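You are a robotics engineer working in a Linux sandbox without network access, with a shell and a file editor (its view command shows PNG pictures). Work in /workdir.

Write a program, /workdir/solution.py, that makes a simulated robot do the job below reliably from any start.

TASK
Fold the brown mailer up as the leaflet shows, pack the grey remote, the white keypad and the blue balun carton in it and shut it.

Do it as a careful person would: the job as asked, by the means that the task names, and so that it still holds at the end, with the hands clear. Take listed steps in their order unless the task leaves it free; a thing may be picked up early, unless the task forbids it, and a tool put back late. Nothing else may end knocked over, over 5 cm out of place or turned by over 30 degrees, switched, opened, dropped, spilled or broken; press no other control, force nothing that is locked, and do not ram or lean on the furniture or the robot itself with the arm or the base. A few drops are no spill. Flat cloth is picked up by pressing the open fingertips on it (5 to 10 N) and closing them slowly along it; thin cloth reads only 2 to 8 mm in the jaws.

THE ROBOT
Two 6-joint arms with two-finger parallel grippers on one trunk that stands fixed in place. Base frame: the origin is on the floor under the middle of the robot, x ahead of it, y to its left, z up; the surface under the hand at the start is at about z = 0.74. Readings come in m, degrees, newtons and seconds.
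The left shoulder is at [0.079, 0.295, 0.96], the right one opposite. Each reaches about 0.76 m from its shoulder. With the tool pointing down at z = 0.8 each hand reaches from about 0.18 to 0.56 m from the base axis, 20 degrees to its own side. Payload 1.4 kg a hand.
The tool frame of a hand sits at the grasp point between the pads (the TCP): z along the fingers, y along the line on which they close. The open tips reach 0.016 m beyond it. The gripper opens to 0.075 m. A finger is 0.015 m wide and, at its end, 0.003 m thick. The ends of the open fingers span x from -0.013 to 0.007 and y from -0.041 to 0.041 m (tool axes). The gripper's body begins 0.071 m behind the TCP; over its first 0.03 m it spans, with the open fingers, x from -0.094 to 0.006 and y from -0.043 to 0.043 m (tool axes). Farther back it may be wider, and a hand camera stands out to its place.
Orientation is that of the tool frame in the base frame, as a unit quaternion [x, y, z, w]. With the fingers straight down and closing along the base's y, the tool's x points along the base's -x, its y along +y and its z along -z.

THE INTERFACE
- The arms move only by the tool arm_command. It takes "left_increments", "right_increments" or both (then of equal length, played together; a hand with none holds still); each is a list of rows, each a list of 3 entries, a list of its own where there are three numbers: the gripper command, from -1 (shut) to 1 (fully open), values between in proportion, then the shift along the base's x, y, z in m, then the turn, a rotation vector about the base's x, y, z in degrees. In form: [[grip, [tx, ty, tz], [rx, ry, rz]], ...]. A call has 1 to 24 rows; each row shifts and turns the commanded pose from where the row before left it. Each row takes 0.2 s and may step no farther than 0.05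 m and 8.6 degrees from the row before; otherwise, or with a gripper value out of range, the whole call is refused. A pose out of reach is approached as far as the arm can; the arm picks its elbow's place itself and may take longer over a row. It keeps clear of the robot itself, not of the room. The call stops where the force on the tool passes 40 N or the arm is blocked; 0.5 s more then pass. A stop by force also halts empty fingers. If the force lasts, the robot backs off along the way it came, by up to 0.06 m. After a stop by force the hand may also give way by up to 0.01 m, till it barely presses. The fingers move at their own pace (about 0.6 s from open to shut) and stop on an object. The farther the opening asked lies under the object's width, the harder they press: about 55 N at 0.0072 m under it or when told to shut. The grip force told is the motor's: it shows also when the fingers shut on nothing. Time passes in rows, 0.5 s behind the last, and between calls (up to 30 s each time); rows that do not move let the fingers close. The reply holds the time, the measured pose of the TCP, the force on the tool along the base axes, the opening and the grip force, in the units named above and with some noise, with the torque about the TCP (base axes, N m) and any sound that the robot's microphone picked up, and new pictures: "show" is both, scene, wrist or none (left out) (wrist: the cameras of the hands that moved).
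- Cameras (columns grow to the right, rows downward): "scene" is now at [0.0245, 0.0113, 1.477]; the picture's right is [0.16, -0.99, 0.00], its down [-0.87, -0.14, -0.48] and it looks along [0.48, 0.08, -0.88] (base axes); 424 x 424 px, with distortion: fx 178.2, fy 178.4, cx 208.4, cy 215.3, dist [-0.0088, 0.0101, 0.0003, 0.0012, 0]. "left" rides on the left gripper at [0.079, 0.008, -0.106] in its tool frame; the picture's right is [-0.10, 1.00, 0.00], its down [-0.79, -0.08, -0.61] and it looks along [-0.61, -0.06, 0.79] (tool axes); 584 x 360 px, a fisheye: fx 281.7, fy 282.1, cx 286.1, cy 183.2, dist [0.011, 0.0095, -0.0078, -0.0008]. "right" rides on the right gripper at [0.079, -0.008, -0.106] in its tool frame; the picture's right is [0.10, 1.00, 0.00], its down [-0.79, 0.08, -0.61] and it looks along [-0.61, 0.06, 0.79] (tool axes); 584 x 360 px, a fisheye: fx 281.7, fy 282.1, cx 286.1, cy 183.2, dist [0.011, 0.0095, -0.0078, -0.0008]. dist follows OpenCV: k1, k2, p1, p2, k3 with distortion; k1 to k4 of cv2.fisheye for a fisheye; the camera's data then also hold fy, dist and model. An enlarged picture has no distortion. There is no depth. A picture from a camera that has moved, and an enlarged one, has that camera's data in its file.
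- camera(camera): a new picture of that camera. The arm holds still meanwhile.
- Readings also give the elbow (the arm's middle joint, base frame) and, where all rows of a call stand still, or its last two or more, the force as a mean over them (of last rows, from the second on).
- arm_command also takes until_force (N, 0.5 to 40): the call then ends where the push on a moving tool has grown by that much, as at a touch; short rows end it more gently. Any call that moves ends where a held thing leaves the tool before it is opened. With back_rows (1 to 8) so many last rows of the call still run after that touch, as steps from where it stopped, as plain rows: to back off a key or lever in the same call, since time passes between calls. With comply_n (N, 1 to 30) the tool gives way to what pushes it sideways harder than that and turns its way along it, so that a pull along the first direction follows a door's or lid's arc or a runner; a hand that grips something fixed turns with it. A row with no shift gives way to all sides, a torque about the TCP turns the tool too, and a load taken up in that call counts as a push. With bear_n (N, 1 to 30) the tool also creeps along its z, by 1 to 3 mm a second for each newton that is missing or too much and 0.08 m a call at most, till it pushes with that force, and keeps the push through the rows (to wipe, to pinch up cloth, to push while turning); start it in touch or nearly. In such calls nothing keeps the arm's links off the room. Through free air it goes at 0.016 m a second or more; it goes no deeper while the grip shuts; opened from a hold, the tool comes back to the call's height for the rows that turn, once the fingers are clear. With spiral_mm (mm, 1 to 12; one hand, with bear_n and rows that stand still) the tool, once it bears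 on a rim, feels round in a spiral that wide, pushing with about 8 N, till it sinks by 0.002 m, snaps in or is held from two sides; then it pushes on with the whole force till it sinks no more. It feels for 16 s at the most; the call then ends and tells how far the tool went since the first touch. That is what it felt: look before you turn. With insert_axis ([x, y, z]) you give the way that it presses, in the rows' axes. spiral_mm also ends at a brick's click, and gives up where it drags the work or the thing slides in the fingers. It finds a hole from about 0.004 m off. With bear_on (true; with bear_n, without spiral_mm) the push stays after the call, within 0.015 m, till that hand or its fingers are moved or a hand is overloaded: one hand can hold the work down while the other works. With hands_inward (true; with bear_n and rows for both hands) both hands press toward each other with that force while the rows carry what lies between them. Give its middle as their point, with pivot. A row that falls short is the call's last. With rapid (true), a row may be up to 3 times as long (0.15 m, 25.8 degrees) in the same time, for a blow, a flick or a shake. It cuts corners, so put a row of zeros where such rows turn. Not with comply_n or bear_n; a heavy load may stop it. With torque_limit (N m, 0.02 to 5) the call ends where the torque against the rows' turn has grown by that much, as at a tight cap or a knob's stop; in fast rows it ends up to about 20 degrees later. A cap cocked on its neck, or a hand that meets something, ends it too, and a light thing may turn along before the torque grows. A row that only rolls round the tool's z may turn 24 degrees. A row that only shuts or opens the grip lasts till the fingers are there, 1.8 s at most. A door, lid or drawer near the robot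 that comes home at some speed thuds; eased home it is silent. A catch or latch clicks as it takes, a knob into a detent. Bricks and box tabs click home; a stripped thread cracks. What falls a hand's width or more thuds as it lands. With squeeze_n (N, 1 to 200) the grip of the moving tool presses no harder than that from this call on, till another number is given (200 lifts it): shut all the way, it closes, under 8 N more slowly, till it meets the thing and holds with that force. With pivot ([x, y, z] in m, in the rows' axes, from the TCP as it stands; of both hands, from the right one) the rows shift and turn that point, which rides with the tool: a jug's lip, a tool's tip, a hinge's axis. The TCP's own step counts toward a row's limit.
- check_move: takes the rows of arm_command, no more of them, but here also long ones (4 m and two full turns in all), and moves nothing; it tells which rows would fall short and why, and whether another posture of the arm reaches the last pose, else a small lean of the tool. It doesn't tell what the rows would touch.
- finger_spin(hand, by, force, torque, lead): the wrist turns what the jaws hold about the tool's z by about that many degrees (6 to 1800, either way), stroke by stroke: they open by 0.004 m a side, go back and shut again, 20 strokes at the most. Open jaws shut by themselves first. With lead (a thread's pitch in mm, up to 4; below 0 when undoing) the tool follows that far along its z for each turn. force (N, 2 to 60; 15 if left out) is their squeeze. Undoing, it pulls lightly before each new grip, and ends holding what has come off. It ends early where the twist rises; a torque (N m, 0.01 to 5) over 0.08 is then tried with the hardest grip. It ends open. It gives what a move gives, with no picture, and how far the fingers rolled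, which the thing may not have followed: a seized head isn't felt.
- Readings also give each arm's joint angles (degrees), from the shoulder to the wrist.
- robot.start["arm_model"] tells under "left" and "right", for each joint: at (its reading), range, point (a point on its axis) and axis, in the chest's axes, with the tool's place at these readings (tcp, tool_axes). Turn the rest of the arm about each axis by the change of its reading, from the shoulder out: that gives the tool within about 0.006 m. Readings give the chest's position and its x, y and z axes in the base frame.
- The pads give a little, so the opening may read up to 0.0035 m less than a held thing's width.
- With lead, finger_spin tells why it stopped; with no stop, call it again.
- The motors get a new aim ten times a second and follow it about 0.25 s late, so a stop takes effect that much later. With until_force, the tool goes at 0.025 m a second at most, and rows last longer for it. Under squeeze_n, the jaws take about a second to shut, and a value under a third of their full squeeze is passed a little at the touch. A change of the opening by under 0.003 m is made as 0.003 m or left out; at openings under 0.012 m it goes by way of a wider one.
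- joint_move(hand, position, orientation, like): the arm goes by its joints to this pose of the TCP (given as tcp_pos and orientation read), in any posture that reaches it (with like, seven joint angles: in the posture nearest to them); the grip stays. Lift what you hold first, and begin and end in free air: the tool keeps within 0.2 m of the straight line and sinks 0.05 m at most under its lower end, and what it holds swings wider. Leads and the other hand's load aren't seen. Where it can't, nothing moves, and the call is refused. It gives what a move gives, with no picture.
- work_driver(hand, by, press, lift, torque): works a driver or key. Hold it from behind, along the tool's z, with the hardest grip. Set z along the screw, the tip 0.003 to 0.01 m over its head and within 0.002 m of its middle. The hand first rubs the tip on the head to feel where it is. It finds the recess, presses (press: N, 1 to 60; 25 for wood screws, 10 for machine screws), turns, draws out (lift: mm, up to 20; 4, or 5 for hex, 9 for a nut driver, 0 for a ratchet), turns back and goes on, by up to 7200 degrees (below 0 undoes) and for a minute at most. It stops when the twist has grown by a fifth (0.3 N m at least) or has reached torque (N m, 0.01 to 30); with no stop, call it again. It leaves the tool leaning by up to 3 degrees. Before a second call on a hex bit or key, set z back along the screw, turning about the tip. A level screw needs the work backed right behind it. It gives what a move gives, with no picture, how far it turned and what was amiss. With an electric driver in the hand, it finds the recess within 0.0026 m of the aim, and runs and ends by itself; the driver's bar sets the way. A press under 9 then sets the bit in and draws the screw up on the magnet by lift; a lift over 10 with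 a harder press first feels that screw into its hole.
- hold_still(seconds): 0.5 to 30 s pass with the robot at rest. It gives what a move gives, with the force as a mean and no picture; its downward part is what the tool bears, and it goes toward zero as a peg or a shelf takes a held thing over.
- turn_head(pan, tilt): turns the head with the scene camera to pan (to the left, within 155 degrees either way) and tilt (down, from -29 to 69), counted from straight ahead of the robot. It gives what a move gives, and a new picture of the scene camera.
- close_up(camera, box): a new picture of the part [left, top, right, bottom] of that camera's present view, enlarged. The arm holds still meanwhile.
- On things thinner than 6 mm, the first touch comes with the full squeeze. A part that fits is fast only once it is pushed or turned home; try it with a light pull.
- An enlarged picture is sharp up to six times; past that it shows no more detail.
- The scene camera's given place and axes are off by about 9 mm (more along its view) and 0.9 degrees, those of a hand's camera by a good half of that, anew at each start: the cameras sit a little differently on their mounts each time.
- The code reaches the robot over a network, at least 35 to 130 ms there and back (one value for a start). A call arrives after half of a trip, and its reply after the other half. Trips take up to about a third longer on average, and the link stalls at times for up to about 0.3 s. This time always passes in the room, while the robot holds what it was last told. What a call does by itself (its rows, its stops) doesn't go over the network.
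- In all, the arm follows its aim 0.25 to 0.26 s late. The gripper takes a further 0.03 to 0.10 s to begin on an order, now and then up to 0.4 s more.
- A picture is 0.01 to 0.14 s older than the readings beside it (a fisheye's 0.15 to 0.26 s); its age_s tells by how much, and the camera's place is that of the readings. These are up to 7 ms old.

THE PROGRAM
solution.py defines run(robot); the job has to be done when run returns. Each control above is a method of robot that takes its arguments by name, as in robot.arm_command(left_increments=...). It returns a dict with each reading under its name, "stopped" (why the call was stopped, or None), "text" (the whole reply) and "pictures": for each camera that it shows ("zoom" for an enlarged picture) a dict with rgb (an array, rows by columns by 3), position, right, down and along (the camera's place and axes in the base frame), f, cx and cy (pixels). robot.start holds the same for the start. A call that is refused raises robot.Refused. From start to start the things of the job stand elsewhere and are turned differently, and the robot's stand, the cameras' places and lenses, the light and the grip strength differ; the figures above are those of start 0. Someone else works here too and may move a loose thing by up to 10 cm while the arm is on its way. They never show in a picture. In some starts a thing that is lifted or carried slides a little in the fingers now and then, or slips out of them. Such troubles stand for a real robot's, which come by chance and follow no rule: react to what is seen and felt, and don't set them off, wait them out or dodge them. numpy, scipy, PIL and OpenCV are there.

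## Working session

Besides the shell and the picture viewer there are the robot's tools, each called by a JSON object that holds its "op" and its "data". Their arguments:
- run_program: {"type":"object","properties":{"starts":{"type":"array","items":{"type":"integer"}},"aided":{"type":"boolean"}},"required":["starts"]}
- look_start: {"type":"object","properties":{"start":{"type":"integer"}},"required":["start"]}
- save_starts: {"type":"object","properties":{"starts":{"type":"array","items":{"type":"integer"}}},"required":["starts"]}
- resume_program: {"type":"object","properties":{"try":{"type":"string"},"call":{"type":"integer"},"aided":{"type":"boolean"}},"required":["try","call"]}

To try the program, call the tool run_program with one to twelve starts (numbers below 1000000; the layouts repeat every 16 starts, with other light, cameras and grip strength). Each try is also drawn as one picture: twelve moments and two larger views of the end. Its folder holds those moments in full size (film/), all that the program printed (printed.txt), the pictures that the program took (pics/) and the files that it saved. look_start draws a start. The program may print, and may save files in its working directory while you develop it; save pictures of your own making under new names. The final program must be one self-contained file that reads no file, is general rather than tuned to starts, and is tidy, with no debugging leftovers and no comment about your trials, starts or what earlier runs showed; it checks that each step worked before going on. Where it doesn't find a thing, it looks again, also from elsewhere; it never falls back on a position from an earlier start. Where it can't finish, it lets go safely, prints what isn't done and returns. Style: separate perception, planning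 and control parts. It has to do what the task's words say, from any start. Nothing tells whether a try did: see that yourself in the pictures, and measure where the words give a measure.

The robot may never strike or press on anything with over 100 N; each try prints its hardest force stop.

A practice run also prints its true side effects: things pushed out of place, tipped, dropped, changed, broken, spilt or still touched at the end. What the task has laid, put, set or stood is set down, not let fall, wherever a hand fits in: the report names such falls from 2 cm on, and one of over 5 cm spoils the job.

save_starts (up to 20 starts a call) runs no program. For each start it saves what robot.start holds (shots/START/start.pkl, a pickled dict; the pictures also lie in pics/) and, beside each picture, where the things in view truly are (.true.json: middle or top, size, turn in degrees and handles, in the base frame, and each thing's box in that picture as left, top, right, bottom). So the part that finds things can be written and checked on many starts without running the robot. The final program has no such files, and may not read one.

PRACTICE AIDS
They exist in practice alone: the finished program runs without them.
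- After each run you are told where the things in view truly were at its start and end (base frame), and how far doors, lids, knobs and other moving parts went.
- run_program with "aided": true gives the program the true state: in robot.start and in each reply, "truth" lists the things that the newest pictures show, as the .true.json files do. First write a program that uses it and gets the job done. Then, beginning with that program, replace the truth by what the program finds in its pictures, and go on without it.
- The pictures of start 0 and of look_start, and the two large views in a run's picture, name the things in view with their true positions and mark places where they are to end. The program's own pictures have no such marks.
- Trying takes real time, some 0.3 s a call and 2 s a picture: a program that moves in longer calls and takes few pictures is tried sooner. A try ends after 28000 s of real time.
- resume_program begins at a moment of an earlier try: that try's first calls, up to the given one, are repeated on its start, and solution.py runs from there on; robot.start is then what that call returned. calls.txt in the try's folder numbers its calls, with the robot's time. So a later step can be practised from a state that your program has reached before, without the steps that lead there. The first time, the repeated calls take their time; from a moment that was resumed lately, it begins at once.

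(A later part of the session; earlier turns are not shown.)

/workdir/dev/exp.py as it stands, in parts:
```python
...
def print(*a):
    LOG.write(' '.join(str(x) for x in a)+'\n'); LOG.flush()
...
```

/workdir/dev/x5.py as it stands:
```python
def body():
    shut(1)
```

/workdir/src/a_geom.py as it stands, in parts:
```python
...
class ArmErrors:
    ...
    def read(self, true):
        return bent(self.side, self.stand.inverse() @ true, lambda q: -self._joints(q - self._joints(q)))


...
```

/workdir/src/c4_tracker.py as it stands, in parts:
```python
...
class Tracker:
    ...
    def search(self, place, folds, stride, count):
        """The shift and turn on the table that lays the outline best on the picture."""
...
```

```bash
cd /workdir; cat src/c1_vision.py src/c2_calibration.py src/c3_table.py src/c4_tracker.py
```

```text
# ---------------------------------------------------------------------------
# Perception: pictures and edges
# ---------------------------------------------------------------------------

def rows_unit(v):
    return v / (np.linalg.norm(v, axis=-1, keepdims=True) + 1e-9)


def rows_dot(a, b):
    return (a * b).sum(-1)


def sample(image, pixels):
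    """Values of an image at any array of pixel positions; NaN outside it."""
    flat = np.asarray(pixels, np.float32).reshape(-1, 2)
    block = np.zeros((-(-len(flat) // 1024) * 1024 or 1024, 2), np.float32)
    block[:len(flat)] = flat
    values = cv2.remap(image, block.reshape(-1, 1024, 2), None, cv2.INTER_LINEAR, borderValue=np.nan)
    return values.reshape(-1)[:len(flat)].reshape(np.shape(pixels)[:-1])


def given_camera(picture):
    axes = np.column_stack([picture[k] for k in ('right', 'down', 'along')]).astype(float)
    return Pose(Rotation.from_matrix(axes).as_matrix(), 1000 * np.array(picture['position']))


class View:
    """A picture with its lens and the camera's place (axes: right, down, along). Balls mark what the arms hide."""

    def __init__(self, picture, camera=None, balls=()):
        self.rgb = np.asarray(picture['rgb'])
        self.camera = camera or given_camera(picture)
        self.focus = vec(picture['f'], picture.get('fy', picture['f']))
        self.centre = vec(picture['cx'], picture['cy'])
        self.fisheye = picture.get('model') == 'fisheye'
        self.distortion = np.array(picture.get('dist', np.zeros(5)), float)
        smooth = np.log(cv2.GaussianBlur(self.rgb.astype(np.float32), (0, 0), 0.7) + 8)
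        self.redness = smooth[..., 0] - smooth[..., 1]
        self.yellowness = smooth[..., 1] - smooth[..., 2]
        self.light = smooth.mean(-1)
        self.grey = cv2.GaussianBlur(self.rgb.astype(np.float32).mean(-1), (0, 0), 0.7)
        self.hidden = self._behind(balls)
        dark = self.light < np.percentile(self.light, 80) - 1.15
        self.card_redness = np.where(dark | self.hidden, np.float32(np.nan), self.redness)

    def _behind(self, balls):
        mask, angles = np.zeros(self.light.shape, np.uint8), np.arange(0, 360, 20)
        for *middle, radius in balls:
            sight = vec(*middle) - self.camera.p
            if sight @ self.camera.R[:, 2] > radius + 10:
                across = unit(np.cross(sight, self.camera.R[:, 1]))
                ring = middle + radius * (np.outer(cos(angles), across) + np.outer(sin(angles), np.cross(unit(sight), across)))
                cv2.fillConvexPoly(mask, np.clip(self.pixels(ring), -9999, 9999).astype(np.int32), 1)
        return mask > 0

    def pixels(self, points, camera=None):
        x, y, z = np.moveaxis((camera or self.camera).inverse()(points), -1, 0)
        k = self.distortion
        if self.fisheye:
            r = np.hypot(x, y) + 1e-9
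            t = np.arctan2(r, z)
            scale = np.minimum(t, 1.6) * (1 + np.polyval([k[3], k[2], k[1], k[0], 0], np.minimum(t, 1.3) ** 2)) / r
            a, b = x * scale, y * scale
        else:
            a, b = x / np.maximum(z, 1), y / np.maximum(z, 1)
            r2 = a * a + b * b
            scale = 1 + r2 * (k[0] + r2 * (k[1] + r2 * k[4]))
            a, b = (a * scale + 2 * k[2] * a * b + k[3] * (r2 + 2 * a * a),
                    b * scale + 2 * k[3] * a * b + k[2] * (r2 + 2 * b * b))
        return np.stack([a, b], -1) * self.focus + self.centre

    def normals(self, points, directions, camera=None):
        """Pixels of edge points and the unit directions in the picture across those edges."""
        pixels = self.pixels(points, camera)
        return pixels, rows_unit(self.pixels(points + directions, camera) - pixels)


def find_edges(image, pixels, normals, reach, least, signed=True):
    """Looks along each normal for the steepest drop. Gives its offset in pixels and its steepness (0: none)."""
    steps = np.arange(-reach - 1.5, reach + 1.6, 0.5)
    profile = sample(image, pixels[:, None] + steps[:, None] * normals[:, None])
    drop = (profile[:, :-4] - profile[:, 4:]) / 2
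    drop, steps = np.nan_to_num(drop if signed else np.abs(drop)), steps[2:-2]
    best = 1 + (drop * (1 - 0.4 * (steps / reach) ** 2))[:, 1:-1].argmax(1)
    before, peak, after = (drop[np.arange(len(best)), best + k] for k in (-1, 0, 1))
    shift = 0.25 * (before - after) / np.minimum(before - 2 * peak + after, -1e-6)
    return steps[best] + np.clip(shift, -0.5, 0.5), np.where((peak > least) & (before > 0) & (after > 0), peak, 0.0)


def solve(residuals, guess, spread, rounds=3, soft=1.0, start=None):
    """Robust least squares for parameters expected within spread of a guess. Gives them and their uncertainty."""
    guess, spread = np.asarray(guess, float), np.asarray(spread, float)
    x = guess.copy() if start is None else np.array(start, float)
    now = residuals(x)
    slopes = np.column_stack([(residuals(x + 0.02 * step) - now) / 0.02 for step in np.eye(len(x))])
    for _ in range(rounds):
        weights = 1 / (1 + (now / soft) ** 2)
        curvature = slopes.T @ (weights[:, None] * slopes) + np.diag(spread ** -2.0)
        x = x - np.linalg.solve(curvature, slopes.T @ (weights * now) + (x - guess) / spread ** 2)
        now = residuals(x)
    return x, np.sqrt(np.diag(np.linalg.inv(curvature)))


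# ---------------------------------------------------------------------------
# Perception: the mailer's edges as a camera sees them
# ---------------------------------------------------------------------------

PANEL_NAMES = list(PANELS)


def make_rim(spacing=5.0):
    """Points along every panel's outline: panel number, place and direction of the outline."""
    rim = []
    for number, (_, _, _, outline) in enumerate(PANELS.values()):
        for a, b in zip(outline, np.roll(outline, -1, 0)):
            count = max(1, round(norm(b - a) / spacing))
            rim += [(number, *(a + (b - a) * (k + 0.5) / count), CARD / 2, *unit(b - a), 0) for k in range(count)]
    rim = np.array(rim)
    return rim[:, 0].astype(int), rim[:, 1:4], rim[:, 4:7]


RIM_PANEL, RIM_POINT, RIM_TANGENT = make_rim()
PANEL_BOUNDS = [ConvexHull(outline).equations for _, _, _, outline in PANELS.values()]


def panel_depths(frames, eye, points):
    """For each panel and each sight line through a point: how far behind the point it meets the panel, or NaN."""
    depths = []
    for frame, bounds in zip(frames.values(), PANEL_BOUNDS):
        back = frame.inverse()
        origin, ray = back(eye), back(points) - back(eye)
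        t = (CARD / 2 - origin[2]) / np.where(np.abs(ray[:, 2]) < 1e-6, 1e-6, ray[:, 2])
        inside = ((origin[:2] + t[:, None] * ray[:, :2]) @ bounds[:, :2].T + bounds[:, 2]).max(1) < 0.3
        depths.append(np.where(inside & (t > 0), (t - 1) * np.linalg.norm(ray, axis=1), np.nan))
    return np.array(depths)


class Rim:
    """The edge points of the mailer that are in sight from eye; skyline marks those with no card behind them."""

    def __init__(self, frames, eye):
        R = np.array([f.R for f in frames.values()])[RIM_PANEL]
        self.panel, self.local = RIM_PANEL, RIM_POINT
        tangent, normal = np.einsum('nij,nj->ni', R, RIM_TANGENT), R[:, :, 2]
        sight = rows_unit(self.points(frames) - eye)
        across = rows_unit(np.cross(tangent, sight))
        across *= np.sign(rows_dot(across, np.cross(tangent, normal)))[:, None]
        self.local = RIM_POINT + np.outer(np.sign(rows_dot(across, normal)), UP * CARD / 2)
        points = self.points(frames)
        own = np.arange(len(frames))[:, None] == RIM_PANEL
        hidden = ((panel_depths(frames, eye, points) < -5) & ~own).any(0)
        beside = np.fmin(panel_depths(frames, eye, points + 1.5 * across), panel_depths(frames, eye, points + 4 * across))
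        keep = ~hidden & ~(beside < 12).any(0) & (np.abs(rows_dot(tangent, sight)) < 0.95)
        self.panel, self.local, self.across = RIM_PANEL[keep], self.local[keep], across[keep]
        self.skyline = np.isnan(beside).all(0)[keep]
        self.length = np.sqrt(1 - rows_dot(tangent, sight)[keep] ** 2)
        self.cut = (rows_dot(np.cross(tangent, normal), -sight) > 0.3)[keep]

    def points(self, frames):
        R, p = np.array([f.R for f in frames.values()]), np.array([f.p for f in frames.values()])
        return np.einsum('nij,nj->ni', R[self.panel], self.local) + p[self.panel]


def outline_match(view, points, across, camera, reach):
    """Pairs outline points with edges of card colour. Gives the paired points' numbers, pixels and normals."""
    pixels, normals = view.normals(points, across, camera)
    offsets, strength = find_edges(view.card_redness, pixels, normals, reach, 0.012)
    found = np.flatnonzero(strength)
    return found, (pixels + offsets[:, None] * normals)[found], normals[found]


def locate_camera(view, place, doubt=8.0):
    """Where a camera truly is, from the flat blank at place. Also gives the blank's points and their pixels."""
    frames = panel_frames(place, {})
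    rim = Rim(frames, view.camera.p)
    points, across = rim.points(frames)[rim.skyline], rim.across[rim.skyline]
    pan = np.arange(-doubt, doubt + 0.1, 1.0)
    trials = [nudged(view.camera, (0, 0, 0, a, b, c)) for a in pan for b in pan for c in pan[::2]]
    band = np.stack([points[::3] - 6 * across[::3], points[::3] + 6 * across[::3]])
    seen = sample(view.card_redness, np.array([view.pixels(band, camera) for camera in trials]))
    camera = trials[np.nansum(np.clip(seen[:, 0] - seen[:, 1], -0.1, 0.1), 1).argmax()]
    for reach in (12, 8, 5, 3, 3):
        found, pixels, normals = outline_match(view, points, across, camera, reach)
        change, _ = solve(lambda x: rows_dot(view.pixels(points[found], nudged(camera, x)) - pixels, normals),
                          np.zeros(6), (10, 10, 10, 3, 3, 3), soft=reach / 4)
        camera = nudged(camera, change)
    good = np.abs(rows_dot(view.pixels(points[found], camera) - pixels, normals)) < 1.5
    return camera, (place.inverse()(points[found][good]), pixels[good], normals[good])


# ---------------------------------------------------------------------------
# Perception: calibration of the hands and cameras on the flat blank
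# ---------------------------------------------------------------------------

def finger_outline():
    """Points on the open fingers' outline as their camera sees it, and directions that lead off the fingers."""
    outer = zip((11, 6, 0, -8, -16, -24, -32, -40, -48), (3.6, 4.4, 5.5, 6.9, 9.2, 12.6, 15.9, 19.2, 22.5))
    inner = zip((12, 6, 0, -8, -16, -24, -32), (-6.2, -11.7, -16.9, -22.2, -27.4, -32.6, -37.9))
    one = [((6, OPEN / 2 + y, z), (0, 0.3, -1), (0, 1, 0)) for z, y in outer]
    one += [((x, OPEN / 2, z), (-0.87, 0, -1), (0, -1, 0)) for z, x in inner]
    one += [((6, OPEN / 2 + 1.2, 14.5), (0, 1, 0), (0, 0, 1))]
    return np.concatenate([np.array(one), np.array(one) * (1, -1, 1)]).transpose(1, 0, 2)


def locate_mount(views, nominal):
    """Where a hand camera truly sits in its tool frame, from the fingers in its pictures."""
    view, darkness = views[0], -np.mean([v.grey for v in views], 0)
    points, tangents, outward = finger_outline()
    change = np.zeros(6)
    for reach in (20, 12, 6, 3, 3):
        camera = nudged(nominal, change)
        pixels, along = view.normals(points, tangents, camera)
        normals = along[:, ::-1] * (1, -1)
        normals *= np.sign(rows_dot(normals, view.pixels(points + outward, camera) - pixels))[:, None]
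        offsets, strength = find_edges(darkness, pixels, normals, reach, 5)
        edges = pixels + offsets[:, None] * normals
        change, _ = solve(lambda x: (strength > 0) * rows_dot(view.pixels(points, nudged(nominal, x)) - edges, normals) / 0.4,
                          np.zeros(6), (3.2, 3.2, 6, 0.35, 0.35, 0.35), soft=reach, start=change)
    return nudged(nominal, change)


def fit_arms(sightings, mounts, place):
    """Fits both arms' errors and the blank's place to sightings (side, read tool, view, matched blank edges)."""
    def unpack(x):
        chest, arms = Pose(None, (0, 0, 960)), {}
        for side, own in zip(SIDES, x[9:].reshape(2, 12)):
            joint = Pose(None, shoulder(side))
            stand = nudged(chest, x[3:9]) @ chest.inverse() @ nudged(joint, own[6:]) @ joint.inverse()
            arms[side] = ArmErrors(side, own[:6], stand)
        return arms, place @ flat_pose(*x[:3], z=0)

    def residuals(x):
        arms, blank = unpack(x)
        return np.concatenate([
            rows_dot(view.pixels(blank(points), arms[side].true(tool) @ mounts[side]) - pixels, normals) / 3
            for side, tool, view, (points, pixels, normals) in sightings])

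    arm = (1, 1, 1, 2.5, 2.5, 2.5, 3, 3, 2, 0.35, 0.35, 0.35)
    spread = np.r_[30, 30, 3, 4, 4, 4, 0.6, 0.6, 0.6, arm, arm]
    x = np.zeros(len(spread))
    for soft in (30, 2):
        x, _ = solve(residuals, np.zeros(len(spread)), spread, soft=soft, start=x)
    return (*unpack(x), 3 * np.median(np.abs(residuals(x))))


# ---------------------------------------------------------------------------
# Perception: the table from above
# ---------------------------------------------------------------------------

def ramp(values, zero, one):
    return np.clip((values - zero) / (one - zero), 0, 1)


class Plan:
    """A picture laid out on a level plane, rows along x and columns along y. Its colours are relative to the bare top's."""

    def __init__(self, view, low, high, height, cell):
        self.low, self.cell = np.array(low, float), cell
        self.xy = np.stack(np.meshgrid(*(np.arange(a, b, cell) for a, b in zip(low, high)), indexing='ij'), -1).astype(float)
        pixels = view.pixels(np.dstack([self.xy, np.full(self.xy.shape[:2], TABLE_Z + height)]))
        redness, yellowness, light, self.green = (sample(np.where(view.hidden, np.float32(np.nan), layer), pixels) for layer in (
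            view.redness, view.yellowness, view.light, view.rgb[..., 1].astype(np.float32)))
        top = light > np.nanpercentile(light, 75) - 0.5
        top &= yellowness < np.percentile(yellowness[top], 35) + 0.07
        self.redness, self.yellowness, self.light = (layer - np.median(layer[top]) for layer in (redness, yellowness, light))

    def cells(self, points):
        return tuple(np.clip(np.round((points[..., k] - self.low[k]) / self.cell), 0, self.xy.shape[k] - 1).astype(int) for k in (0, 1))

    def backdrop(self, layer):
        """A layer without the small things in it."""
        coarse = np.clip(100 * np.nan_to_num(layer) + 128.5, 0, 255).astype(np.uint8)
        return (cv2.medianBlur(coarse, 2 * int(60 / self.cell) + 1) - 128.0) / 100

    def disc(self, radius):
        return cv2.getStructuringElement(cv2.MORPH_ELLIPSE, (2 * int(radius / self.cell) + 1,) * 2)

    def stencil(self, outlines, margin):
        """Outlines about the origin, filled, as a square picture."""
        half = int((max(np.abs(outline[:, :2]).max() for outline in outlines) + margin) / self.cell) + 1
        picture = np.zeros((8 * half + 4,) * 2, np.uint8)
        for outline in outlines:
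            corners = 4 * (outline[:, 1::-1] / self.cell + half) + 1.5
            cv2.fillPoly(picture, [np.round(16 * corners).astype(np.int32)], 255, shift=4)
        return cv2.resize(picture, (2 * half + 1,) * 2, interpolation=cv2.INTER_AREA).astype(np.float32) / 255

    def best_fit(self, likeness, clutter, outlines_at, yaws, band):
        """The place where a shape holds most likeness and has least clutter round it, and that contrast, up to 1."""
        seen, fits = np.isfinite(self.light).astype(np.float32), []
        for yaw in yaws:
            inside = self.stencil(outlines_at(yaw), band)
            shares = [cv2.filter2D(np.nan_to_num(layer).astype(np.float32), -1, part, borderType=cv2.BORDER_CONSTANT)
                      / np.maximum(cv2.filter2D(seen, -1, part, borderType=cv2.BORDER_CONSTANT), 0.8 * part.sum())
                      for layer, part in ((likeness, inside), (clutter, cv2.dilate(inside, self.disc(band)) - inside))]
            contrast = shares[0] - shares[1]
            cell = np.unravel_index(contrast.argmax(), contrast.shape)
            fits.append((flat_pose(*self.xy[cell], yaw), float(contrast[cell])))
        return max(fits, key=lambda fit: fit[1])


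def table_plan(view, height):
    return Plan(view, (170, -660), (860, 580), height, 4)


def find_blank(view):
    """The flat blank, anywhere on the table, or None."""
    plan = table_plan(view, CARD)
    card = ramp(plan.redness + plan.yellowness, 0.08, 0.2) * (plan.light > -0.9)
    place, contrast = plan.best_fit(card, card, lambda yaw: blank_outlines(flat_pose(0, 0, yaw)), range(0, 360, 4), 20)
    return place if contrast > 0.45 else None


def item_likeness(plan, item):
    """How much each cell looks like a part of this item, and like anything but table or card. No item is tan."""
    foreign = ramp(np.minimum(plan.backdrop(plan.yellowness), 0) - plan.yellowness, 0.03, 0.09)
    weight, size = np.nan_to_num(foreign), (2 * int(22 / plan.cell) + 1,) * 2
    blue, bright = (cv2.blur(weight * mask, size) / (cv2.blur(weight, size) + 0.02)
                    for mask in (plan.redness < -0.2, plan.light - plan.backdrop(plan.light) > -0.15))
    shade = {'remote': ramp(blue, 0.35, 0.2) * ramp(bright, 0.5, 0.25),
             'keypad': ramp(blue, 0.15, 0.03) * ramp(bright, 0.3, 0.6),
             'balun carton': ramp(blue, 0.12, 0.3)}
    return foreign * shade[item], np.maximum(foreign, ramp(plan.yellowness, -0.07, -0.12))


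def find_item(view, item, near=None, level=0.0):
    """An item that lies at some level above the table, anywhere or near a point, or None. Its x runs along its length."""
    height = level + ITEM_HEIGHT / 2

    def fit(plan, about, yaws):
        sides = (about - view.camera.p) * ITEM_HEIGHT / 2 / (view.camera.p[2] - TABLE_Z - height)

        def silhouette(yaw):
            corners = item_corners(item) @ turn_z(yaw).T
            corners = np.vstack([corners + sides, corners - sides])
            return [corners[ConvexHull(corners[:, :2]).vertices]]
        return plan.best_fit(*item_likeness(plan, item), silhouette, yaws, 3 * plan.cell + 4)

    if near is None:
        near = fit(table_plan(view, height), view.camera.p, range(0, 180, 10))[0].p
    plan = Plan(view, near[:2] - 170, near[:2] + 170, height, 2)
    place, _ = fit(plan, near, range(0, 180, 10))
    place, contrast = fit(plan, place.p, place.yaw + np.arange(-7, 8))
    return place if contrast > 0.6 else None


def free_table(view, items):
    """The table's plan and the cells of its top that hold nothing but the mailer and the items (name: place)."""
    plan = table_plan(view, 0)
    free = ((plan.yellowness > -0.055) | (plan.green > 250) & (plan.yellowness > -0.09)) & (plan.light > -0.8)
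    for item, place in items.items():
        local = np.abs(place.inverse()(np.dstack([plan.xy, np.full(free.shape, TABLE_Z)]))[..., :2])
        free |= (local < np.array(ITEMS[item]) / 2 + 18).all(-1) & (plan.backdrop(plan.light) > -0.6)
    free = cv2.morphologyEx(cv2.medianBlur(free.astype(np.uint8), 3), cv2.MORPH_OPEN, plan.disc(12))
    _, labels, sizes, _ = cv2.connectedComponentsWithStats(free)
    return plan, labels == 1 + sizes[1:, cv2.CC_STAT_AREA].argmax()


# ---------------------------------------------------------------------------
# Perception: the place and the folds of the mailer
# ---------------------------------------------------------------------------

FOLD_NAMES = PANEL_NAMES[1:]


class Tracker:
    """Fits the mailer to a picture: by colour against the table, and by the dark lines of its edges against itself."""

    def __init__(self, view):
        self.view = view
        closed = cv2.morphologyEx(view.light, cv2.MORPH_CLOSE, cv2.getStructuringElement(cv2.MORPH_ELLIPSE, (9, 9)))
        slope = np.hypot(*np.gradient(view.light))
        lines = cv2.GaussianBlur(closed - view.light + 1.5 * slope, (0, 0), 1.0)
        self.lines = np.where(view.hidden, np.float32(np.nan), lines)

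    def _colour_step(self, points, across, width):
        inside, outside = (sample(self.view.card_redness, self.view.pixels(points + k * width * across)) for k in (-1, 1))
        return ramp(inside - outside, 0.03, 0.09)

    def evidence(self, place, folds):
        """How far the picture bears out each visible piece of edge, from 0 to 1, and the weights of the pieces."""
        frames = panel_frames(place, folds)
        rim = Rim(frames, self.view.camera.p)
        points = rim.points(frames)
        line = np.max([sample(self.lines, self.view.pixels(points - k * rim.across)) for k in (0, 2)], 0)
        borne = np.where(rim.skyline, self._colour_step(points, rim.across, 3.5), ramp(line, 0.05, np.where(rim.cut, 0.3, 0.15)))
        return np.nan_to_num(borne), rim.length * np.isfinite(borne) * np.where(rim.skyline | rim.cut, 1, 0.5)

    def score(self, place, folds):
        borne, weights = self.evidence(place, folds)
        return (borne - 0.45) @ weights

    def search(self, place, folds, stride, count):
        """The shift and turn on the table that lays the outline best on the picture."""
        frames = panel_frames(place, folds)
        rim = Rim(frames, self.view.camera.p)
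        some = np.flatnonzero(rim.skyline)[::2]
        points, across = rim.points(frames)[some] - place.p, rim.across[some]
        steps = np.arange(-count, count + 1) * stride
        shifts = np.array([(x, y, 0) for x in steps for y in steps])
        fits = []
        for R in (turn_z(a / 3) for a in steps):
            borne = self._colour_step(points @ R.T + place.p + shifts[:, None], across @ R.T, 0.8 * stride)
            total = np.nansum(borne - 0.3, 1)
            fits.append((total.max(), Pose(R @ place.R, place.p + shifts[total.argmax()])))
        return max(fits, key=lambda fit: fit[0])[1]

    def scan(self, place, folds, name, low, high):
        """The angle of one fold that the picture bears out best; where it shows nothing, the present one."""
        angles = np.r_[folds[name], np.arange(low, high + 1, 4.0)]
        return angles[np.argmax([self.score(place, {**folds, name: a}) - 0.02 * abs(a - folds[name]) for a in angles])]

    def refine(self, place, folds, reach):
        view, frames = self.view, panel_frames(place, folds)
        rim = Rim(frames, view.camera.p)
        pixels, normals = view.normals(rim.points(frames), rim.across)
        scale = view.focus[0] / norm(place.p - view.camera.p)
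        offsets, strength = find_edges(view.card_redness, pixels, normals, reach * scale, 0.012)
        steps = np.arange(-reach - 1.5, reach - 1.4, 0.5) * scale
        profile = np.nan_to_num(sample(self.lines, pixels[:, None] + steps[:, None] * normals[:, None]))
        peak = profile.argmax(1)
        lined = (profile.max(1) > 0.12) & (peak > 0) & (peak < len(steps) - 1) & rim.cut
        weights = rim.length * np.where(rim.skyline, strength > 0, 0.6 * lined) / scale
        edges = pixels + np.where(rim.skyline, offsets, steps[peak] + 1.5 * scale)[:, None] * normals

        def unpack(x):
            return nudged(place, x[:6]), {name: folds[name] + change for name, change in zip(FOLD_NAMES, x[6:])}

        def residuals(x):
            return weights * rows_dot(view.pixels(rim.points(panel_frames(*unpack(x)))) - edges, normals)

        level = np.r_[0, 0, TABLE_Z - place.p[2], turn_vector(place.R.T @ turn_z(place.yaw))[:2], np.zeros(1 + len(FOLD_NAMES))]
        spread = np.r_[5, 5, 0.1, 0.15, 0.15, 2, np.full(len(FOLD_NAMES), 1.5)]
        return unpack(solve(residuals, level, spread, soft=reach / 3, start=np.zeros(len(level)))[0])

    def fit(self, place, guesses, ranges, far=False):
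        """Place, folds and the share of edges that the picture bears out, from the best of some guessed sets of folds.
        The folds named in ranges may lie anywhere in them."""
        fits = []
        for folds in guesses:
            at = self.search(place, folds, 8, 15) if far else place
            at = self.search(at, folds, 4, 6)
            for reach in (7, 4):
                for name, (low, high) in ranges.items():
                    folds = {**folds, name: self.scan(at, folds, name, low, high)}
                at, folds = self.refine(*self.refine(at, folds, reach), 3)
            fits.append((at, folds))
        place, folds = max(fits, key=lambda fit: self.score(*fit))
        borne, weights = self.evidence(place, folds)
        return place, folds, borne @ weights / max(weights.sum(), 30)
```

```bash
cd /workdir; cat src/d1_routes.py src/e_control.py dev/rec.py dev/s1.py dev/vb.py dev/w8.py
```

```text
# ---------------------------------------------------------------------------
# Planning: ways through free air
# ---------------------------------------------------------------------------

DOWN = pointing(0, 0)
SAFE = 25.0


def rest_pose(side):
    return Pose(DOWN, (300, -330 * side, 930))


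class Room:
    """What one arm has to keep clear of: the table, points of things on it, the other arm and the robot itself."""

    def __init__(self, side, gap, points, other_arm):
        self.side, self.gap, self.things, self.other_arm = side, gap, cKDTree(points), other_arm

    def clearance(self, tool):
        balls = arm_balls(self.side, tool, self.gap)
        middles, radii = balls[:, :3], balls[:, 3]
        apart = np.linalg.norm(middles[:, None] - self.other_arm[:, :3], axis=2) - self.other_arm[:, 3]
        nearest = np.min([self.things.query(middles)[0], middles[:, 2] - TABLE_Z, apart.min(1) - 10], axis=0)
        return min((nearest - radii).min(), body_clearance(balls), 6 * joint_margin(self.side, tool))

    def route(self, start, goal):
        """Poses that lead from start to goal by the shortest way that is about as clear as its ends allow."""
        rest, outward = rest_pose(self.side), vec(-0.4, -self.side, 0.3)
        stops = [start, goal, rest]
        for end in (start, goal):
            stops += [end.shifted(70 * UP), end.shifted(-70 * end.R[:, 2]), end.shifted(90 * outward),
                      Pose(end.R, rest.p), Pose(end.R, vec(340, end.p[1], 900))]
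        room = [min(SAFE, self.clearance(pose)) for pose in stops]
        ends = {0: room[0], 1: room[1]}

        def cost(i, j):
            a, b = stops[i], stops[j]
            length = norm(b.p - a.p) + 2 * norm(turn_vector(b.R @ a.R.T)) + 40
            if checked.get((i, j)) is None:
                return length
            return length + checked[i, j]

        def crowding(i, j):
            poses = between(self.side, stops[i], stops[j], 20, 10)
            total = 0.0
            for pose in poses:
                allowed = min([SAFE] + [c + 0.2 * norm(pose.p - stops[k].p) for k, c in ends.items()])
                total += 5 * max(0.0, allowed - self.clearance(pose)) ** 2
            return total

        checked = {}
        while True:
            costs = np.array([[cost(i, j) if i != j else 0 for j in range(len(stops))] for i in range(len(stops))])
            came_from, way = dijkstra(costs, indices=0, return_predecessors=True)[1], [1]
            while way[0] != 0:
                way.insert(0, came_from[way[0]])
            fresh = [leg for leg in zip(way, way[1:]) if leg not in checked]
            if not fresh:
                return [stops[i] for i in way[1:]]
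            checked.update({leg: crowding(*leg) for leg in fresh})


def viewpoints(room, mount, target, count):
    """Tool poses, as different in their joints as can be, from which a hand's camera looks at a target."""
    poses = []
    for azimuth in range(0, 360, 30):
        for tilt in (8, 22, 36, 50):
            for roll in range(0, 360, 30):
                R = pointing(azimuth, tilt, roll)
                sight = R @ mount.R[:, 2]
                tool = Pose(R, target - 330 * sight - R @ mount.p)
                if sight[2] < -0.7 and tool.p[2] > 830 and tool.p[0] < 520 and joint_margin(room.side, tool) > 12:
                    poses += [tool] if room.clearance(tool) > 35 else []
    joints = np.array([joints_for(room.side, pose) for pose in poses]) * (2, 2, 2, 1.5, 1.5, 1)
    chosen = [np.linalg.norm(joints - joints.mean(0), axis=1).argmin()]
    while len(chosen) < count:
        chosen.append(np.linalg.norm(joints[:, None] - joints[chosen], axis=2).min(1).argmax())
    return [poses[i] for i in sorted(chosen, key=lambda i: joints[i, 5])]


# ---------------------------------------------------------------------------
# Control
# ---------------------------------------------------------------------------

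ROW_TIME, ROWS_PER_CALL, ROW_TURN = 0.2, 24, 7.2
FAST, SLOW, CREEP = 200.0, 60.0, 25.0
FRICTION_LAG = vec(0.05, 0.22, 0.15, 0.57, 0.45, 0.47)
ARM_SAG = 2.0 * UP


class Setback(Exception):
    """A step did not go as planned."""


class Arms:
    """Drives both arms to true poses: it allows for their calibration, their sag and their joints' friction."""

    def __init__(self, robot):
        self.robot = robot
        self.reading = robot.start
        self.errors = {s: ArmErrors(s) for s in SIDES}
        self.lead = {s: np.zeros(6) for s in SIDES}
        self.opening = {s: self.gap(s) if self.gap(s) > 4 else 0.0 for s in SIDES}
        self.aim, self.sent = {}, {}
        for side in SIDES:
            self._take_stock(side)

    def read_tool(self, side):
        name = HAND_NAME[side]
        return Pose(Rotation.from_quat(self.reading[name + '_orientation']).as_matrix(),
                    1000 * np.array(self.reading[name + '_tcp_pos']))

    def tool(self, side):
        return self.errors[side].true(self.read_tool(side))

    def gap(self, side):
        return 1000 * self.reading[HAND_NAME[side] + '_finger_gap']

    def force(self, side):
        return np.array(self.reading[HAND_NAME[side] + '_ft_force'])

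    def wait(self, seconds):
        self.reading = self.robot.hold_still(seconds=seconds)

    def _command(self, side, read):
        return bent(side, read, lambda q: self.lead[side]).shifted(ARM_SAG)

    def _take_stock(self, side):
        """Works out from a resting, free hand what it was last told."""
        self.aim[side], self.sent[side] = self.tool(side), self._command(side, self.read_tool(side))

    def _steps(self, side, path, speed):
        """Pose and opening for each row of a path of poses; a plain number in it sets the opening from there on."""
        steps, at, opening = [], self.aim[side], self.opening[side]
        for item in path:
            if isinstance(item, Pose):
                steps, at = steps + [(pose, opening) for pose in between(side, at, item, speed * ROW_TIME, ROW_TURN)], item
            else:
                opening = float(item)
        return steps if isinstance(path[-1], Pose) else steps + [(at, opening)]

    def _row(self, side, pose, opening):
        shift = swing = np.zeros(3)
        if pose is not self.aim[side]:
            before, after = self.errors[side].read(self.aim[side]), self.errors[side].read(pose)
            travel = joints_for(side, after) - joints_for(side, before)
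            self.lead[side] = np.clip(self.lead[side] + 3 * travel, -FRICTION_LAG, FRICTION_LAG)
            last, command = self.sent[side], self._command(side, after)
            shift, swing = command.p - last.p, turn_vector(command.R @ last.R.T)
            shift, swing = shift / max(1, norm(shift) / 49.5), swing / max(1, norm(swing) / 8.5)
            self.aim[side], self.sent[side] = pose, Pose(turn(swing) @ last.R, last.p + shift)
        self.opening[side] = opening
        return [min(1.0, 2 * opening / OPEN - 1), (shift / 1000).tolist(), swing.tolist()]

    def move_both(self, paths, speed=FAST, holding=False, **options):
        """Plays a path for each hand. True where they ran to their end. Card that slides off a finger is no
        reason to stop, unless the hand is holding something."""
        steps = {s: self._steps(s, path, speed) for s, path in paths.items()}
        length, done = max(len(own) for own in steps.values()), 0
        steps = {s: own + own[-1:] * (length - len(own)) for s, own in steps.items()}
        while done < length:
            rows = {HAND_NAME[s] + '_increments': [self._row(s, *step) for step in own[done:done + ROWS_PER_CALL]]
                    for s, own in steps.items()}
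            self.reading = self.robot.arm_command(show='none', **rows, **options)
            stop = self.reading['stopped']
            for side in steps:
                if stop or any(key.startswith(HAND_NAME[side] + ' hand out of reach') for key in self.reading):
                    self.aim[side], self.sent[side] = self.tool(side), self.read_tool(side)
            if not stop:
                done += ROWS_PER_CALL
                continue
            slip = re.search(r'row (\d+).*left the tool', stop)
            if holding or not slip:
                return False
            done += max(1, min(int(slip.group(1)), length - done - 1))
        return True

    def move(self, side, *path, speed=FAST, **options):
        return self.move_both({side: path}, speed, **options)

    def follow(self, side, *path, speed=SLOW, **options):
        return self.move_both({side: path}, speed, **options)

    def shift(self, side, offset, **options):
        return self.follow(side, self.aim[side].shifted(offset), **options)

    def settle(self, side, tolerance=1.5, tries=2):
        """Corrects a free hand until it rests where it aims."""
        goal = self.aim[side]
        for _ in range(tries):
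            self.wait(0.5)
            if norm(goal.p - self.tool(side).p) < tolerance:
                return
            self._take_stock(side)
            self.follow(side, goal)

    def touch(self, side, depth, force=9):
        """Lowers the hand until it meets something."""
        return not self.shift(side, -UP * depth, speed=CREEP, until_force=force)


import pickle as _pickle
np.set_printoptions(precision=1, suppress=True, linewidth=200)
_LOG = open('log.txt', 'w')
def dbg(*a):
    _LOG.write(' '.join(('%.1f' % x) if isinstance(x, float) else str(x) for x in a) + '\n'); _LOG.flush()
_NAMES = {'front wall': 'front', 'back wall': 'back', 'lid': 'lid', 'tuck flap': 'tuck'}
for _s, _k in (('right', 'R'), ('left', 'L')):
    _NAMES.update({_s + ' front ear': 'fear' + _k, _s + ' back ear': 'bear' + _k, _s + ' outer wall': 'outer' + _k, _s + ' wall top': 'top' + _k, _s + ' inner wall': 'inner' + _k, _s + ' lid wing': 'wing' + _k})
class Rec:
    """dev wrapper: keeps truth, logs stops and saves a record of calls"""
    def __init__(s, robot):
        s._r = robot; s.Refused = robot.Refused; s.truth = {}; s.ang = {}; s.calls = []; s.n = 0; s.t = 0; s.fresh = set()
        s.start = dict(robot.start); s._take('start', {}, robot.start)
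        s.start.update(s.hold_still(seconds=0.5))
    def _take(s, name, kw, r):
        s.t = r.get('time_s', s.t)
        if r.get('truth'): s.fresh = set()
        for t in r.get('truth', []) or []:
            n = t['name'].replace('brown mailer ', ''); s.truth[n] = t
            if 'now' in t: s.ang[_NAMES.get(n, n)] = t['now']; s.fresh.add(_NAMES.get(n, n))
        if r.get('stopped') and 'until_force' not in kw: dbg('  STOP', s.n, r['stopped'][:90])
        for k, v in r.items():
            if k not in ('text', 'stopped') and (isinstance(v, str) or 'sound' in k) and 'times' not in k and 'stopped in' not in k and 'so far' not in k and k not in ('taken', 'stops so far') and s.__dict__.setdefault('notes', []).append(k) is None and (s.notes.count(k) < 4 or k == 'heard'): dbg('  NOTE', s.n, k, ':', str(v)[:150])
        s.calls.append(dict(n=s.n, name=name, kw=kw, ang=dict(s.ang), fresh=set(s.fresh), box=s.truth.get('brown mailer'),
                            r={k: v for k, v in r.items() if k not in ('pictures', 'text', 'truth', 'arm_model')}, pics=list(r.get('pictures', {}) or {}),
                            items={k: v for k, v in s.truth.items() if k in ('grey remote', 'white keypad', 'blue balun carton')}))
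    def __getattr__(s, name):
        f = getattr(s._r, name)
        def call(**kw):
            r = f(**kw); s.n += 1; s._take(name, kw, r); return r
        return call
    def save(s): _pickle.dump(s.calls, open('rec.pkl', 'wb'))
    def box(s):
        t = s.truth['brown mailer']; B = flat_pose(1000 * t['centre'][0], 1000 * t['centre'][1], t['yaw'])
        return B @ Pose(None, (0, -56.5 * (1 - cos(t['tilt'])), 0))
    def show(s, tag=''):
        t = s.truth.get('brown mailer')
        if t: dbg(tag, '#%d t%.0f' % (s.n, s.t), ' '.join('%s%s=%.0f' % (k, '' if k in s.fresh else '?', v) for k, v in s.ang.items() if abs(v) > 0.9), '| box', int(t['centre'][0] * 1000), int(t['centre'][1] * 1000), t['yaw'], ('tilt %s' % t['tilt']) if t['tilt'] else '')
    def zoom(s, X, half_mm):
        if 'scene' not in s.__dict__: s.scene = s.camera(camera='scene')['pictures']['scene']
        p = s.scene; d = np.array(X) / 1000 - p['position']; z = d @ p['along']
        u, v, h = p['cx'] + p['f'] * (d @ p['right']) / z, p['cy'] + p['f'] * (d @ p['down']) / z, p['f'] * half_mm / 1000 / z
        return s.close_up(camera='scene', box=[int(u - h), int(v - h), int(u + h), int(v + h)])
def side_angles(s, tag=''):
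    k='RL'[s<0]; dbg(tag,'#%d'%r.n,'outer',r.ang['outer'+k],'top',r.ang['top'+k],'inner',r.ang['inner'+k],'sum',r.ang['outer'+k]+r.ang['top'+k]+r.ang['inner'+k],'gap',A.gap(s),'F',r.box().R.T@A.force(s),A.reading.get('heard',''))
def run(robot):
    r=Rec(robot); A=Arms(r); out=dict(cal=[]); st=robot.start
    keep=lambda x:{k:v for k,v in x.items() if k not in('pictures','truth','text')}
    mounts={s:A.read_tool(s).inverse()@View(st['pictures'][HAND_NAME[s]]).camera for s in SIDES}
    A.move_both({s:[rest_pose(s)] for s in SIDES}); x=r.turn_head(pan=0,tilt=60); out['scene']=x['pictures']['scene']; out['rest_r']=keep(x)
    out['rest']=r.close_up(camera='scene',box=[80,110,340,300])['pictures']['zoom']
    wide=lambda s:Pose(DOWN,(240,-480*s,960))
    A.move_both({s:[wide(s)] for s in SIDES}); A.wait(0.5); out['wide_r']=keep(A.reading)
    out['wide']=r.close_up(camera='scene',box=[80,80,340,340])['pictures']['zoom']
    out['truth']=dict(r.truth); B=r.box(); r.scene=out['scene']; out['blank']=r.zoom(B((0,60,0)),290)['pictures']['zoom']
    far=np.array([(640,y,z) for y in range(-600,-80,20) for z in range(740,1050,20)])
    for s in SIDES:
        room=Room(s,75,far,arm_balls(-s,wide(-s),75))
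        for P in viewpoints(room,mounts[s],B((0,50,0)),6):
            A.move(s,*room.route(A.aim[s],P)); A.wait(1.2)
            out['cal'].append(dict(side=s,r=keep(A.reading),pic=r.camera(camera=HAND_NAME[s])['pictures'][HAND_NAME[s]]))
        A.move(s,*room.route(A.aim[s],wide(s)))
    out['mounts']={s:(m.R,m.p) for s,m in mounts.items()}
    _pickle.dump(out,open('cal.pkl','wb')); r.save()
import pickle,glob,sys,time,json
for f in sorted(glob.glob('/workdir/src/*.py')): exec(compile(open(f).read(),f,'exec'))
np.set_printoptions(precision=2,suppress=True,linewidth=200)
def overlay(view,frames,camera=None,scale=2):
    camera=camera or view.camera; im=cv2.resize(view.rgb[:,:,::-1],None,fx=scale,fy=scale,interpolation=cv2.INTER_CUBIC).copy()
    rim=Rim(frames,camera.p)
    for (u,v),s in zip((view.pixels(rim.points(frames),camera)+0.5)*scale-0.5,rim.skyline):
        if abs(u)<5000 and abs(v)<5000: cv2.circle(im,(int(u*8),int(v*8)),8,(255,0,0) if s else (0,160,0),-1,cv2.LINE_AA,3)
    return im
def montage(ims,cols,path='/workdir/pics/m.png'):
    H=max(i.shape[0] for i in ims);W=max(i.shape[1] for i in ims); M=np.zeros((H*(-(-len(ims)//cols)),W*min(cols,len(ims)),3),np.uint8)
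    for k,im in enumerate(ims): M[k//cols*H:k//cols*H+im.shape[0],k%cols*W:k%cols*W+im.shape[1]]=im
    cv2.imwrite(path,M)
def toolof(r,s):
    n=HAND_NAME[s]; return Pose(Rotation.from_quat(r[n+'_orientation']).as_matrix(),1000*np.array(r[n+'_tcp_pos']))
exec(open('/workdir/dev/vb.py').read()); exec(open('/workdir/dev/cal8.py').read())
def short(n): return n if isinstance(n,str) else {'front ear':'fear','back ear':'bear'}.get(n[0],n[0])+'RL'[n[1]<0]
rng=np.random.default_rng(0); ims=[]
for n in (44,45,53,57,61,64,79,88,90):
    d=glob.glob(f'runs/{n:03d}_*')[0]; R_=pickle.load(open(d+'/rec.pkl','rb')); zs=sorted(glob.glob(d+'/pics/*zoom.png')); cs=[i for i,c in enumerate(R_) if c['name']=='close_up']
    zs=zs[-len(cs):]
    f,i=zs[-1],cs[-1]; pic=json.load(open(f[:-3]+'json')); pic['rgb']=cv2.imread(f)[:,:,::-1]; c=R_[i]; rd=[x['r'] for x in R_[:i] if 'left_tcp_pos' in x['r']][-1]
    balls=np.vstack([arm_balls(s,CAL8[0][s].true(toolof(rd,s)),1000*rd[HAND_NAME[s]+'_finger_gap'])+(0,0,0,8) for s in SIDES])
    v=View(pic,given_camera(pic)@CAL8[2],balls); t=c['box']; B=flat_pose(1000*t['centre'][0],1000*t['centre'][1],t['yaw'])
    tf={k:c['ang'].get(short(k),None) for k in FOLD_NAMES}
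    base={k:(90 if n>=64 and ('ear' in short(k) or short(k)[:3] in('out','top','inn','bac','fro')) else 0) for k in FOLD_NAMES}
    if n==45: tf['back']=82; tf['lid']=6
    tf={k:base[k] if a is None else a for k,a in tf.items()}
    if n==61: tf['outer',-1]=45
    loose={44:['front','back'],45:['back','lid'],53:[('front ear',-1),('back ear',-1)],57:[('outer',-1),('top',-1)],61:[('outer',-1),('top',-1)],64:['lid','tuck'],79:['tuck',('wing',1),('wing',-1)],88:['lid','tuck'],90:['lid']}[n]
    g={k:a+rng.normal(0,15 if k in loose else 2) for k,a in tf.items()}; t0=time.time()
    P,f,q=Tracker(v).fit(B@flat_pose(*rng.normal(0,(7,7,3)),z=0),[g],{k:(-10,130) for k in loose})
    print(n,'q %.2f'%q,'err',(B.inverse()@P).p,turn_vector(B.R.T@P.R),' '.join('%s%s %.0f/%.0f'%(short(k),'' if short(k) in c['fresh'] else '?',f[k],tf[k]) for k in FOLD_NAMES if k in loose or abs(f[k]-tf[k])>4),'%.1fs'%(time.time()-t0))
    im=overlay(v,panel_frames(P,f),scale=1.4); im[cv2.resize(v.hidden.astype(np.uint8),im.shape[1::-1])>0]//=2; ims.append(im)
montage(ims,3)
```

```bash
cd /workdir; wc -l dev/xh.py; for n in 028 044 045 053 057 061 063 064 069 079 087 088; do d=$(ls -d runs/${n}_*); f=$(ls $d/*.py 2>/dev/null | head -1); echo "== $n $f"; [ -n "$f" ] && python3 - "$f" <<'E'
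import sys,re
t=open(sys.argv[1]).read(); i=t.rfind('def body('); b=t[i:]; m=re.search(r'\n(?=\S)',b); print((b[:m.start()] if m else b)[:900])
E
done; ls runs/090_*
```

```text
646 dev/xh.py
== 028 runs/028_start8/solution.py
def body():
    r.scene=r.turn_head(pan=0,tilt=60)['pictures']['scene']
    drag(flat_pose(400,0,-90)); park()
    hold(-1,(-30,25))
    z0=lift_edge(1,(146.5,-85),180,90,51.7)
    r.zoom(r.box()((120,-80,0)),100)

== 044 runs/044_start8/solution.py
def body():
    park(); r.camera(camera='scene')
    drag(flat_pose(446,15,-66)); park(1)
    hold(-1,(-15,92),lean(pointing(30,0,0),0,-25),gap=0,F=26,over=60)
    for tilt,F in ((7,13),(4,13),(7,15)):
        ok=peel(1,(45,-123),(0,1),lean(pointing(90,tilt,-90),0,8),179.5,F,angles=(2,5,10,16,24,32,44),over=70)
        if ok: A.wait(6); r.show()
        A.shift(1,r.box().R@vec(0,-50,20),speed=FAST); r.show('let go')
        if ok: break
    fold_front2(145)
    fold_back()
    park(-1); r.zoom(r.box()((0,0,60)),200)

== 045 runs/045_start8/solution.py
def body():
    fold_back()
    park(-1); r.zoom(r.box()((0,0,60)),200)

== 053 runs/053_start8/solution.py
def body():
    r.show('start'); release(1); park(); r.camera(camera='scene'); pinch_wall(-1)
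    G=flat_pose(400,-10,-90); A.move(-1,wall_grip(G,-1,80,25),speed=80); r.show('lifted'); A.move(-1,wall_grip(G,-1,88),speed=SLOW); r.show('down'); r.zoom(G((0,0,50)),250)
    fold_ear(1,1); fold_ear(1,-1); park(1); r.zoom(G((0,0,50)),200); unpinch(-1); r.camera(camera='scene'); r.show('swap'); pinch_wall(1)
    A.move(1,wall_grip(G,1,88),speed=SLOW); r.show('down')
    fold_ear(-1,1); fold_ear(-1,-1); park(-1); r.zoom(G((0,0,50)),200); r.show('ears')

== 057 runs/057_start8/solution.py
def body():
    r.show('start'); raise_side(-1)

== 061 runs/061_start8/solution.py
def body():
    r.show('start'); B=r.box(); A.follow(1,20); A.follow(1,wall_grip(B,1,86)); A.follow(1,0); A.follow(1,wall_grip(B,1,89))
    A.shift(-1,vec(0,40,100),speed=FAST); right_back(-1); A.move(-1,side_pose(B,-1,(250,150),45)); r.show(); roll_side(-1)

== 063 runs/063_start8/solution.py
def body():
    r.show('start'); press_top(-1,35,15); press_top(-1,0,28); park(-1)

== 064 runs/064_start8/solution.py
def body():
    r.show('start'); unpinch(1); pinch_wall(-1); fold_ear(1,1); raise_side(1); roll_side(1); press_top(1); park(1); unpinch(-1); r.show('end'); r.zoom(r.box()((0,30,60)),180)

== 069 runs/069_start8/solution.py
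def body():
    s=1; B=r.box(); side_angles(s,'start'); A.opening[s]=A.gap(s); A.opening[-s]=0
    P=lambda z,t=50,y=36,**k: sat(B,s,(95.5,y,z),side_R(0,t),**k)
    A.follow(s,0,squeeze_n=30); side_angles(s,'sq'); A.follow(s,14,squeeze_n=200); side_angles(s,'14')
    A.follow(s,P(36,35,10),P(34)); A.settle(s); side_angles(s,'lean'); rep(s,'')
    A.follow(s,0,squeeze_n=6); side_angles(s,'sq'); A.wait(1); side_angles(s)
    for z in (26,20,16,12,8,4):
        A.follow(s,P(z),speed=15); side_angles(s,z); rep(s,'')
        if A.force(s)[2]>26: break
    A.wait(2); side_angles(s); r.zoom(B((s*90,0,40)),130)
    A.follow(s,25,squeeze_n=200); side_angles(s,'open'); A.shift(s,UP*30); A.shift(s,-A.aim[s].R[:,2]*55); side_angles(s,'out')

== 079 runs/079_start8/solution.py
def body():
    A.opening[-1]=0; park(1); r.show('start'); H=A.aim[-1]; A.follow(-1,flat_pose(385,-10,-90)@r.box().inverse()@H); unpinch(-1); r.show('free')
    pack(-1,'grey remote',0); pack(1,'white keypad',1); pack(1,'blue balun carton',2)
    pinch_lid(-1); fold_tuck(1,10)
    A.follow(-1,40); A.shift(-1,-A.aim[-1].R[:,2]*105); park(); r.show('tuck done')
    pinch_wall(1); fold_wing(-1); park(-1); unpinch(1); r.show('free')
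    pinch_wall(-1); fold_wing(1); park(1); r.show('wings done'); unpinch(-1); r.show('free'); r.zoom(r.box()((0,56,100)),200)

== 087 runs/087_start8/solution.py
def body():
    A.opening[-1]=0; fold_tuck(1)
    A.follow(-1,40); A.shift(-1,-A.aim[-1].R[:,2]*105); park(); r.show('tuck done'); assert r.ang['tuck']>55
    pinch_wall(1); fold_wing(-1); park(-1); unpinch(1); r.show('free')
    pinch_wall(-1); fold_wing(1); park(1); r.show('wings done'); unpinch(-1); r.show('free')
    shut(1)

== 088 runs/088_start8/solution.py
def body():
    break_lid(1); shut(1)

calls.txt
film
film.png
log.txt
pics
printed.txt
rec.pkl
solution.py
```

```bash
cd /workdir; cat runs/090_*/log.txt | cut -c1-170 | tail -42; cat runs/090_*/printed.txt | head; cat dev/cal8.py | cut -c1-200
```

```text
45 #3 t761 tuck=74 lid=37 wingR=91 wingL=91 topR=89 topL=84 front=89 back=91 innerR=91 outerR=90 fearR=90 outerL?=90 | box 382 -18 -95.0 
 tip [  3.2  28.4 109.7] err [0.2 1.1 1.6] rot [0.5 0.7 0.5] F [-3.1  6.4  0. ] oF [ 0.5 -0.7 -0.2]
(45, 74.2) #8 t769 tuck=106 lid=40 wingR=91 wingL=91 topR=89 topL=84 front=90 back=91 innerR=91 outerR=90 fearR=90 outerL?=90 | box 381 -19 -97.0 
 tip [  3.1 -37.2 126.5] err [ 2.1 -4.1  0.5] rot [-1.  -1.  -1.3] F [-2.2 -6.2  4.4] oF [-0.7  3.  -0.6]
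(45, 96.1) #9 t770 tuck=122 lid=43 wingR=91 wingL=91 topR=89 topL=84 front=90 back=91 innerR=91 outerR=90 fearR?=90 outerL=90 | box 386 -20 -98.0 
 tip [  0.2 -33.6 109.4] err [ 2.9 -8.1 -3.8] rot [-1.9 -0.6 -1.8] F [-1.3 -7.8  2.8] oF [0.1 2.2 0. ]
(45, 118) #10 t771 tuck=135 lid=46 wingR=91 wingL=91 topR=89 topL=84 front=90 back=91 innerR=91 outerR=90 fearR=90 outerL=90 | box 399 -18 -105.0 
 tip [  2.2 -26.5 103.1] err [ 4.  -8.6 -5.1] rot [-2.1 -0.6 -2.2] F [-1.3 -8.8  4. ] oF [-0.8  3.4  0.2]
(52, 118) #11 t772 tuck=133 lid=52 wingR=91 wingL=91 topR=89 topL=84 front=90 back=91 innerR=91 outerR=90 fearR=90 outerL=90 | box 402 -19 -108.0 
 tip [  3.1 -31.6  92. ] err [ 2.5 -7.7 -6.4] rot [-2.3 -0.3 -1.5] F [-1.2 -2.3  4.8] oF [-3.4  7.1  2.2]
(58, 118) #12 t773 tuck=131 lid=58 wingR=91 wingL=91 topR=89 topL=84 front=90 back=91 innerR=91 outerR=90 fearR=90 outerL=90 | box 404 -20 -110.0 
 tip [  3.9 -35.9  83. ] err [ 1.5 -8.3 -6.6] rot [-2.9 -0.1 -1.1] F [-0.6 -3.5  3.9] oF [-3.9  6.6  2.2]
(64, 118) #13 t774 tuck=128 lid=64 wingR=91 wingL=91 topR=89 topL=84 front=90 back=91 innerR=91 outerR=90 fearR=90 outerL=90 | box 406 -23 -112.0 
 tip [  3.2 -38.5  71.9] err [ 1.  -7.5 -8.8] rot [-2.7  0.  -0.8] F [-1.3 -1.9  3.3] oF [-3.8  5.1  3.6]
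left off #14 t776 tuck=106 lid=64 wingR=91 wingL=91 topR=89 topL=84 front=90 back=91 innerR=91 outerR=90 fearR=90 outerL=90 | box 406 -23 -112.0 
72 #16 t780 tuck=102 lid=74 wingR=91 wingL=91 topR=89 topL=84 front=90 back=91 innerR=91 outerR=90 fearR=90 outerL=90 | box 400 -24 -112.0 
 tip [ 0.6 -3.5 86.4] err [-4.4  4.7  4.9] rot [1.3 1.7 0.7] F [-4.3  5.1  1.1] oF [ 2.3 -3.6 -1.2]
80 #17 t781 tuck=97 lid=82 wingR=91 wingL=91 topR=89 topL=84 front=90 back=91 innerR=91 outerR=90 fearR=90 outerL=90 | box 400 -24 -112.0 
 tip [ 0.8 -4.6 79. ] err [-5.6  3.6  6.4] rot [0.6 2.  0.8] F [-3.2  3.8  3.2] oF [ 1.4 -4.  -0.9]
86 #18 t782 tuck=91 lid=88 wingR=91 wingL=91 topR=89 topL=84 front=89 back=91 innerR=91 outerR=90 fearR=90 outerL=90 | box 400 -24 -112.0 
 tip [ 0.8 -5.1 71.9] err [-6.5  1.9  6.3] rot [0.6 2.2 0.9] F [-4.   4.1  1.6] oF [ 2.  -4.1 -1.8]
90 #19 t783 tuck=88 lid=91 wingR=91 wingL=91 topR=89 topL=84 front=89 back=91 innerR=91 outerR=90 fearR=90 outerL=90 | box 400 -24 -112.0 
 tip [ 1.4 -4.6 68.1] err [-7.2  1.2  7.9] rot [0.3 2.6 1. ] F [-1.2  2.1  9.4] oF [ 0.9 -2.9 -0.9]
90 #20 t784 tuck=88 lid=91 wingR=91 wingL=91 topR=89 topL=84 front=89 back=91 innerR=91 outerR=90 fearR=90 outerL=90 | box 400 -24 -112.0 
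 tip [ 3.1 -4.  66.4] err [-13.5   3.7  12.5] rot [0.6 4.4 1.2] F [-0.4  0.1 14.3] oF [ 2.  -3.  -1.4]
 #23 t795 tuck=88 lid=91 wingR=91 wingL=91 topR=89 topL=84 front=89 back=91 innerR=91 outerR=90 fearR=90 outerL?=90 innerL=96 | box 400 -24 -112.0 
up #24 t796 tuck=88 lid=91 wingR=91 wingL=91 topR=89 topL=84 front=89 back=91 innerR=91 outerR=90 fearR=90 outerL?=90 innerL=96 | box 400 -25 -112.0 
end #25 t800 tuck?=88 lid=91 wingR=91 wingL=91 topR=89 topL=84 front?=89 back=91 innerR=91 outerR=90 fearR=90 outerL=90 innerL=96 fearL=90 | box 400 -25 -112.0 
CAL8=({1:ArmErrors(1,np.array([1.435, 0.918, -0.67, -3.678, -0.187, -2.243]),Pose(turn([0.0911, -1.058, -1.1105]),[6.811, 0.718, -1.459])),-1:ArmErrors(-1,np.array([-1.003, 1.203, -0.395, 0.976, 1.706
```

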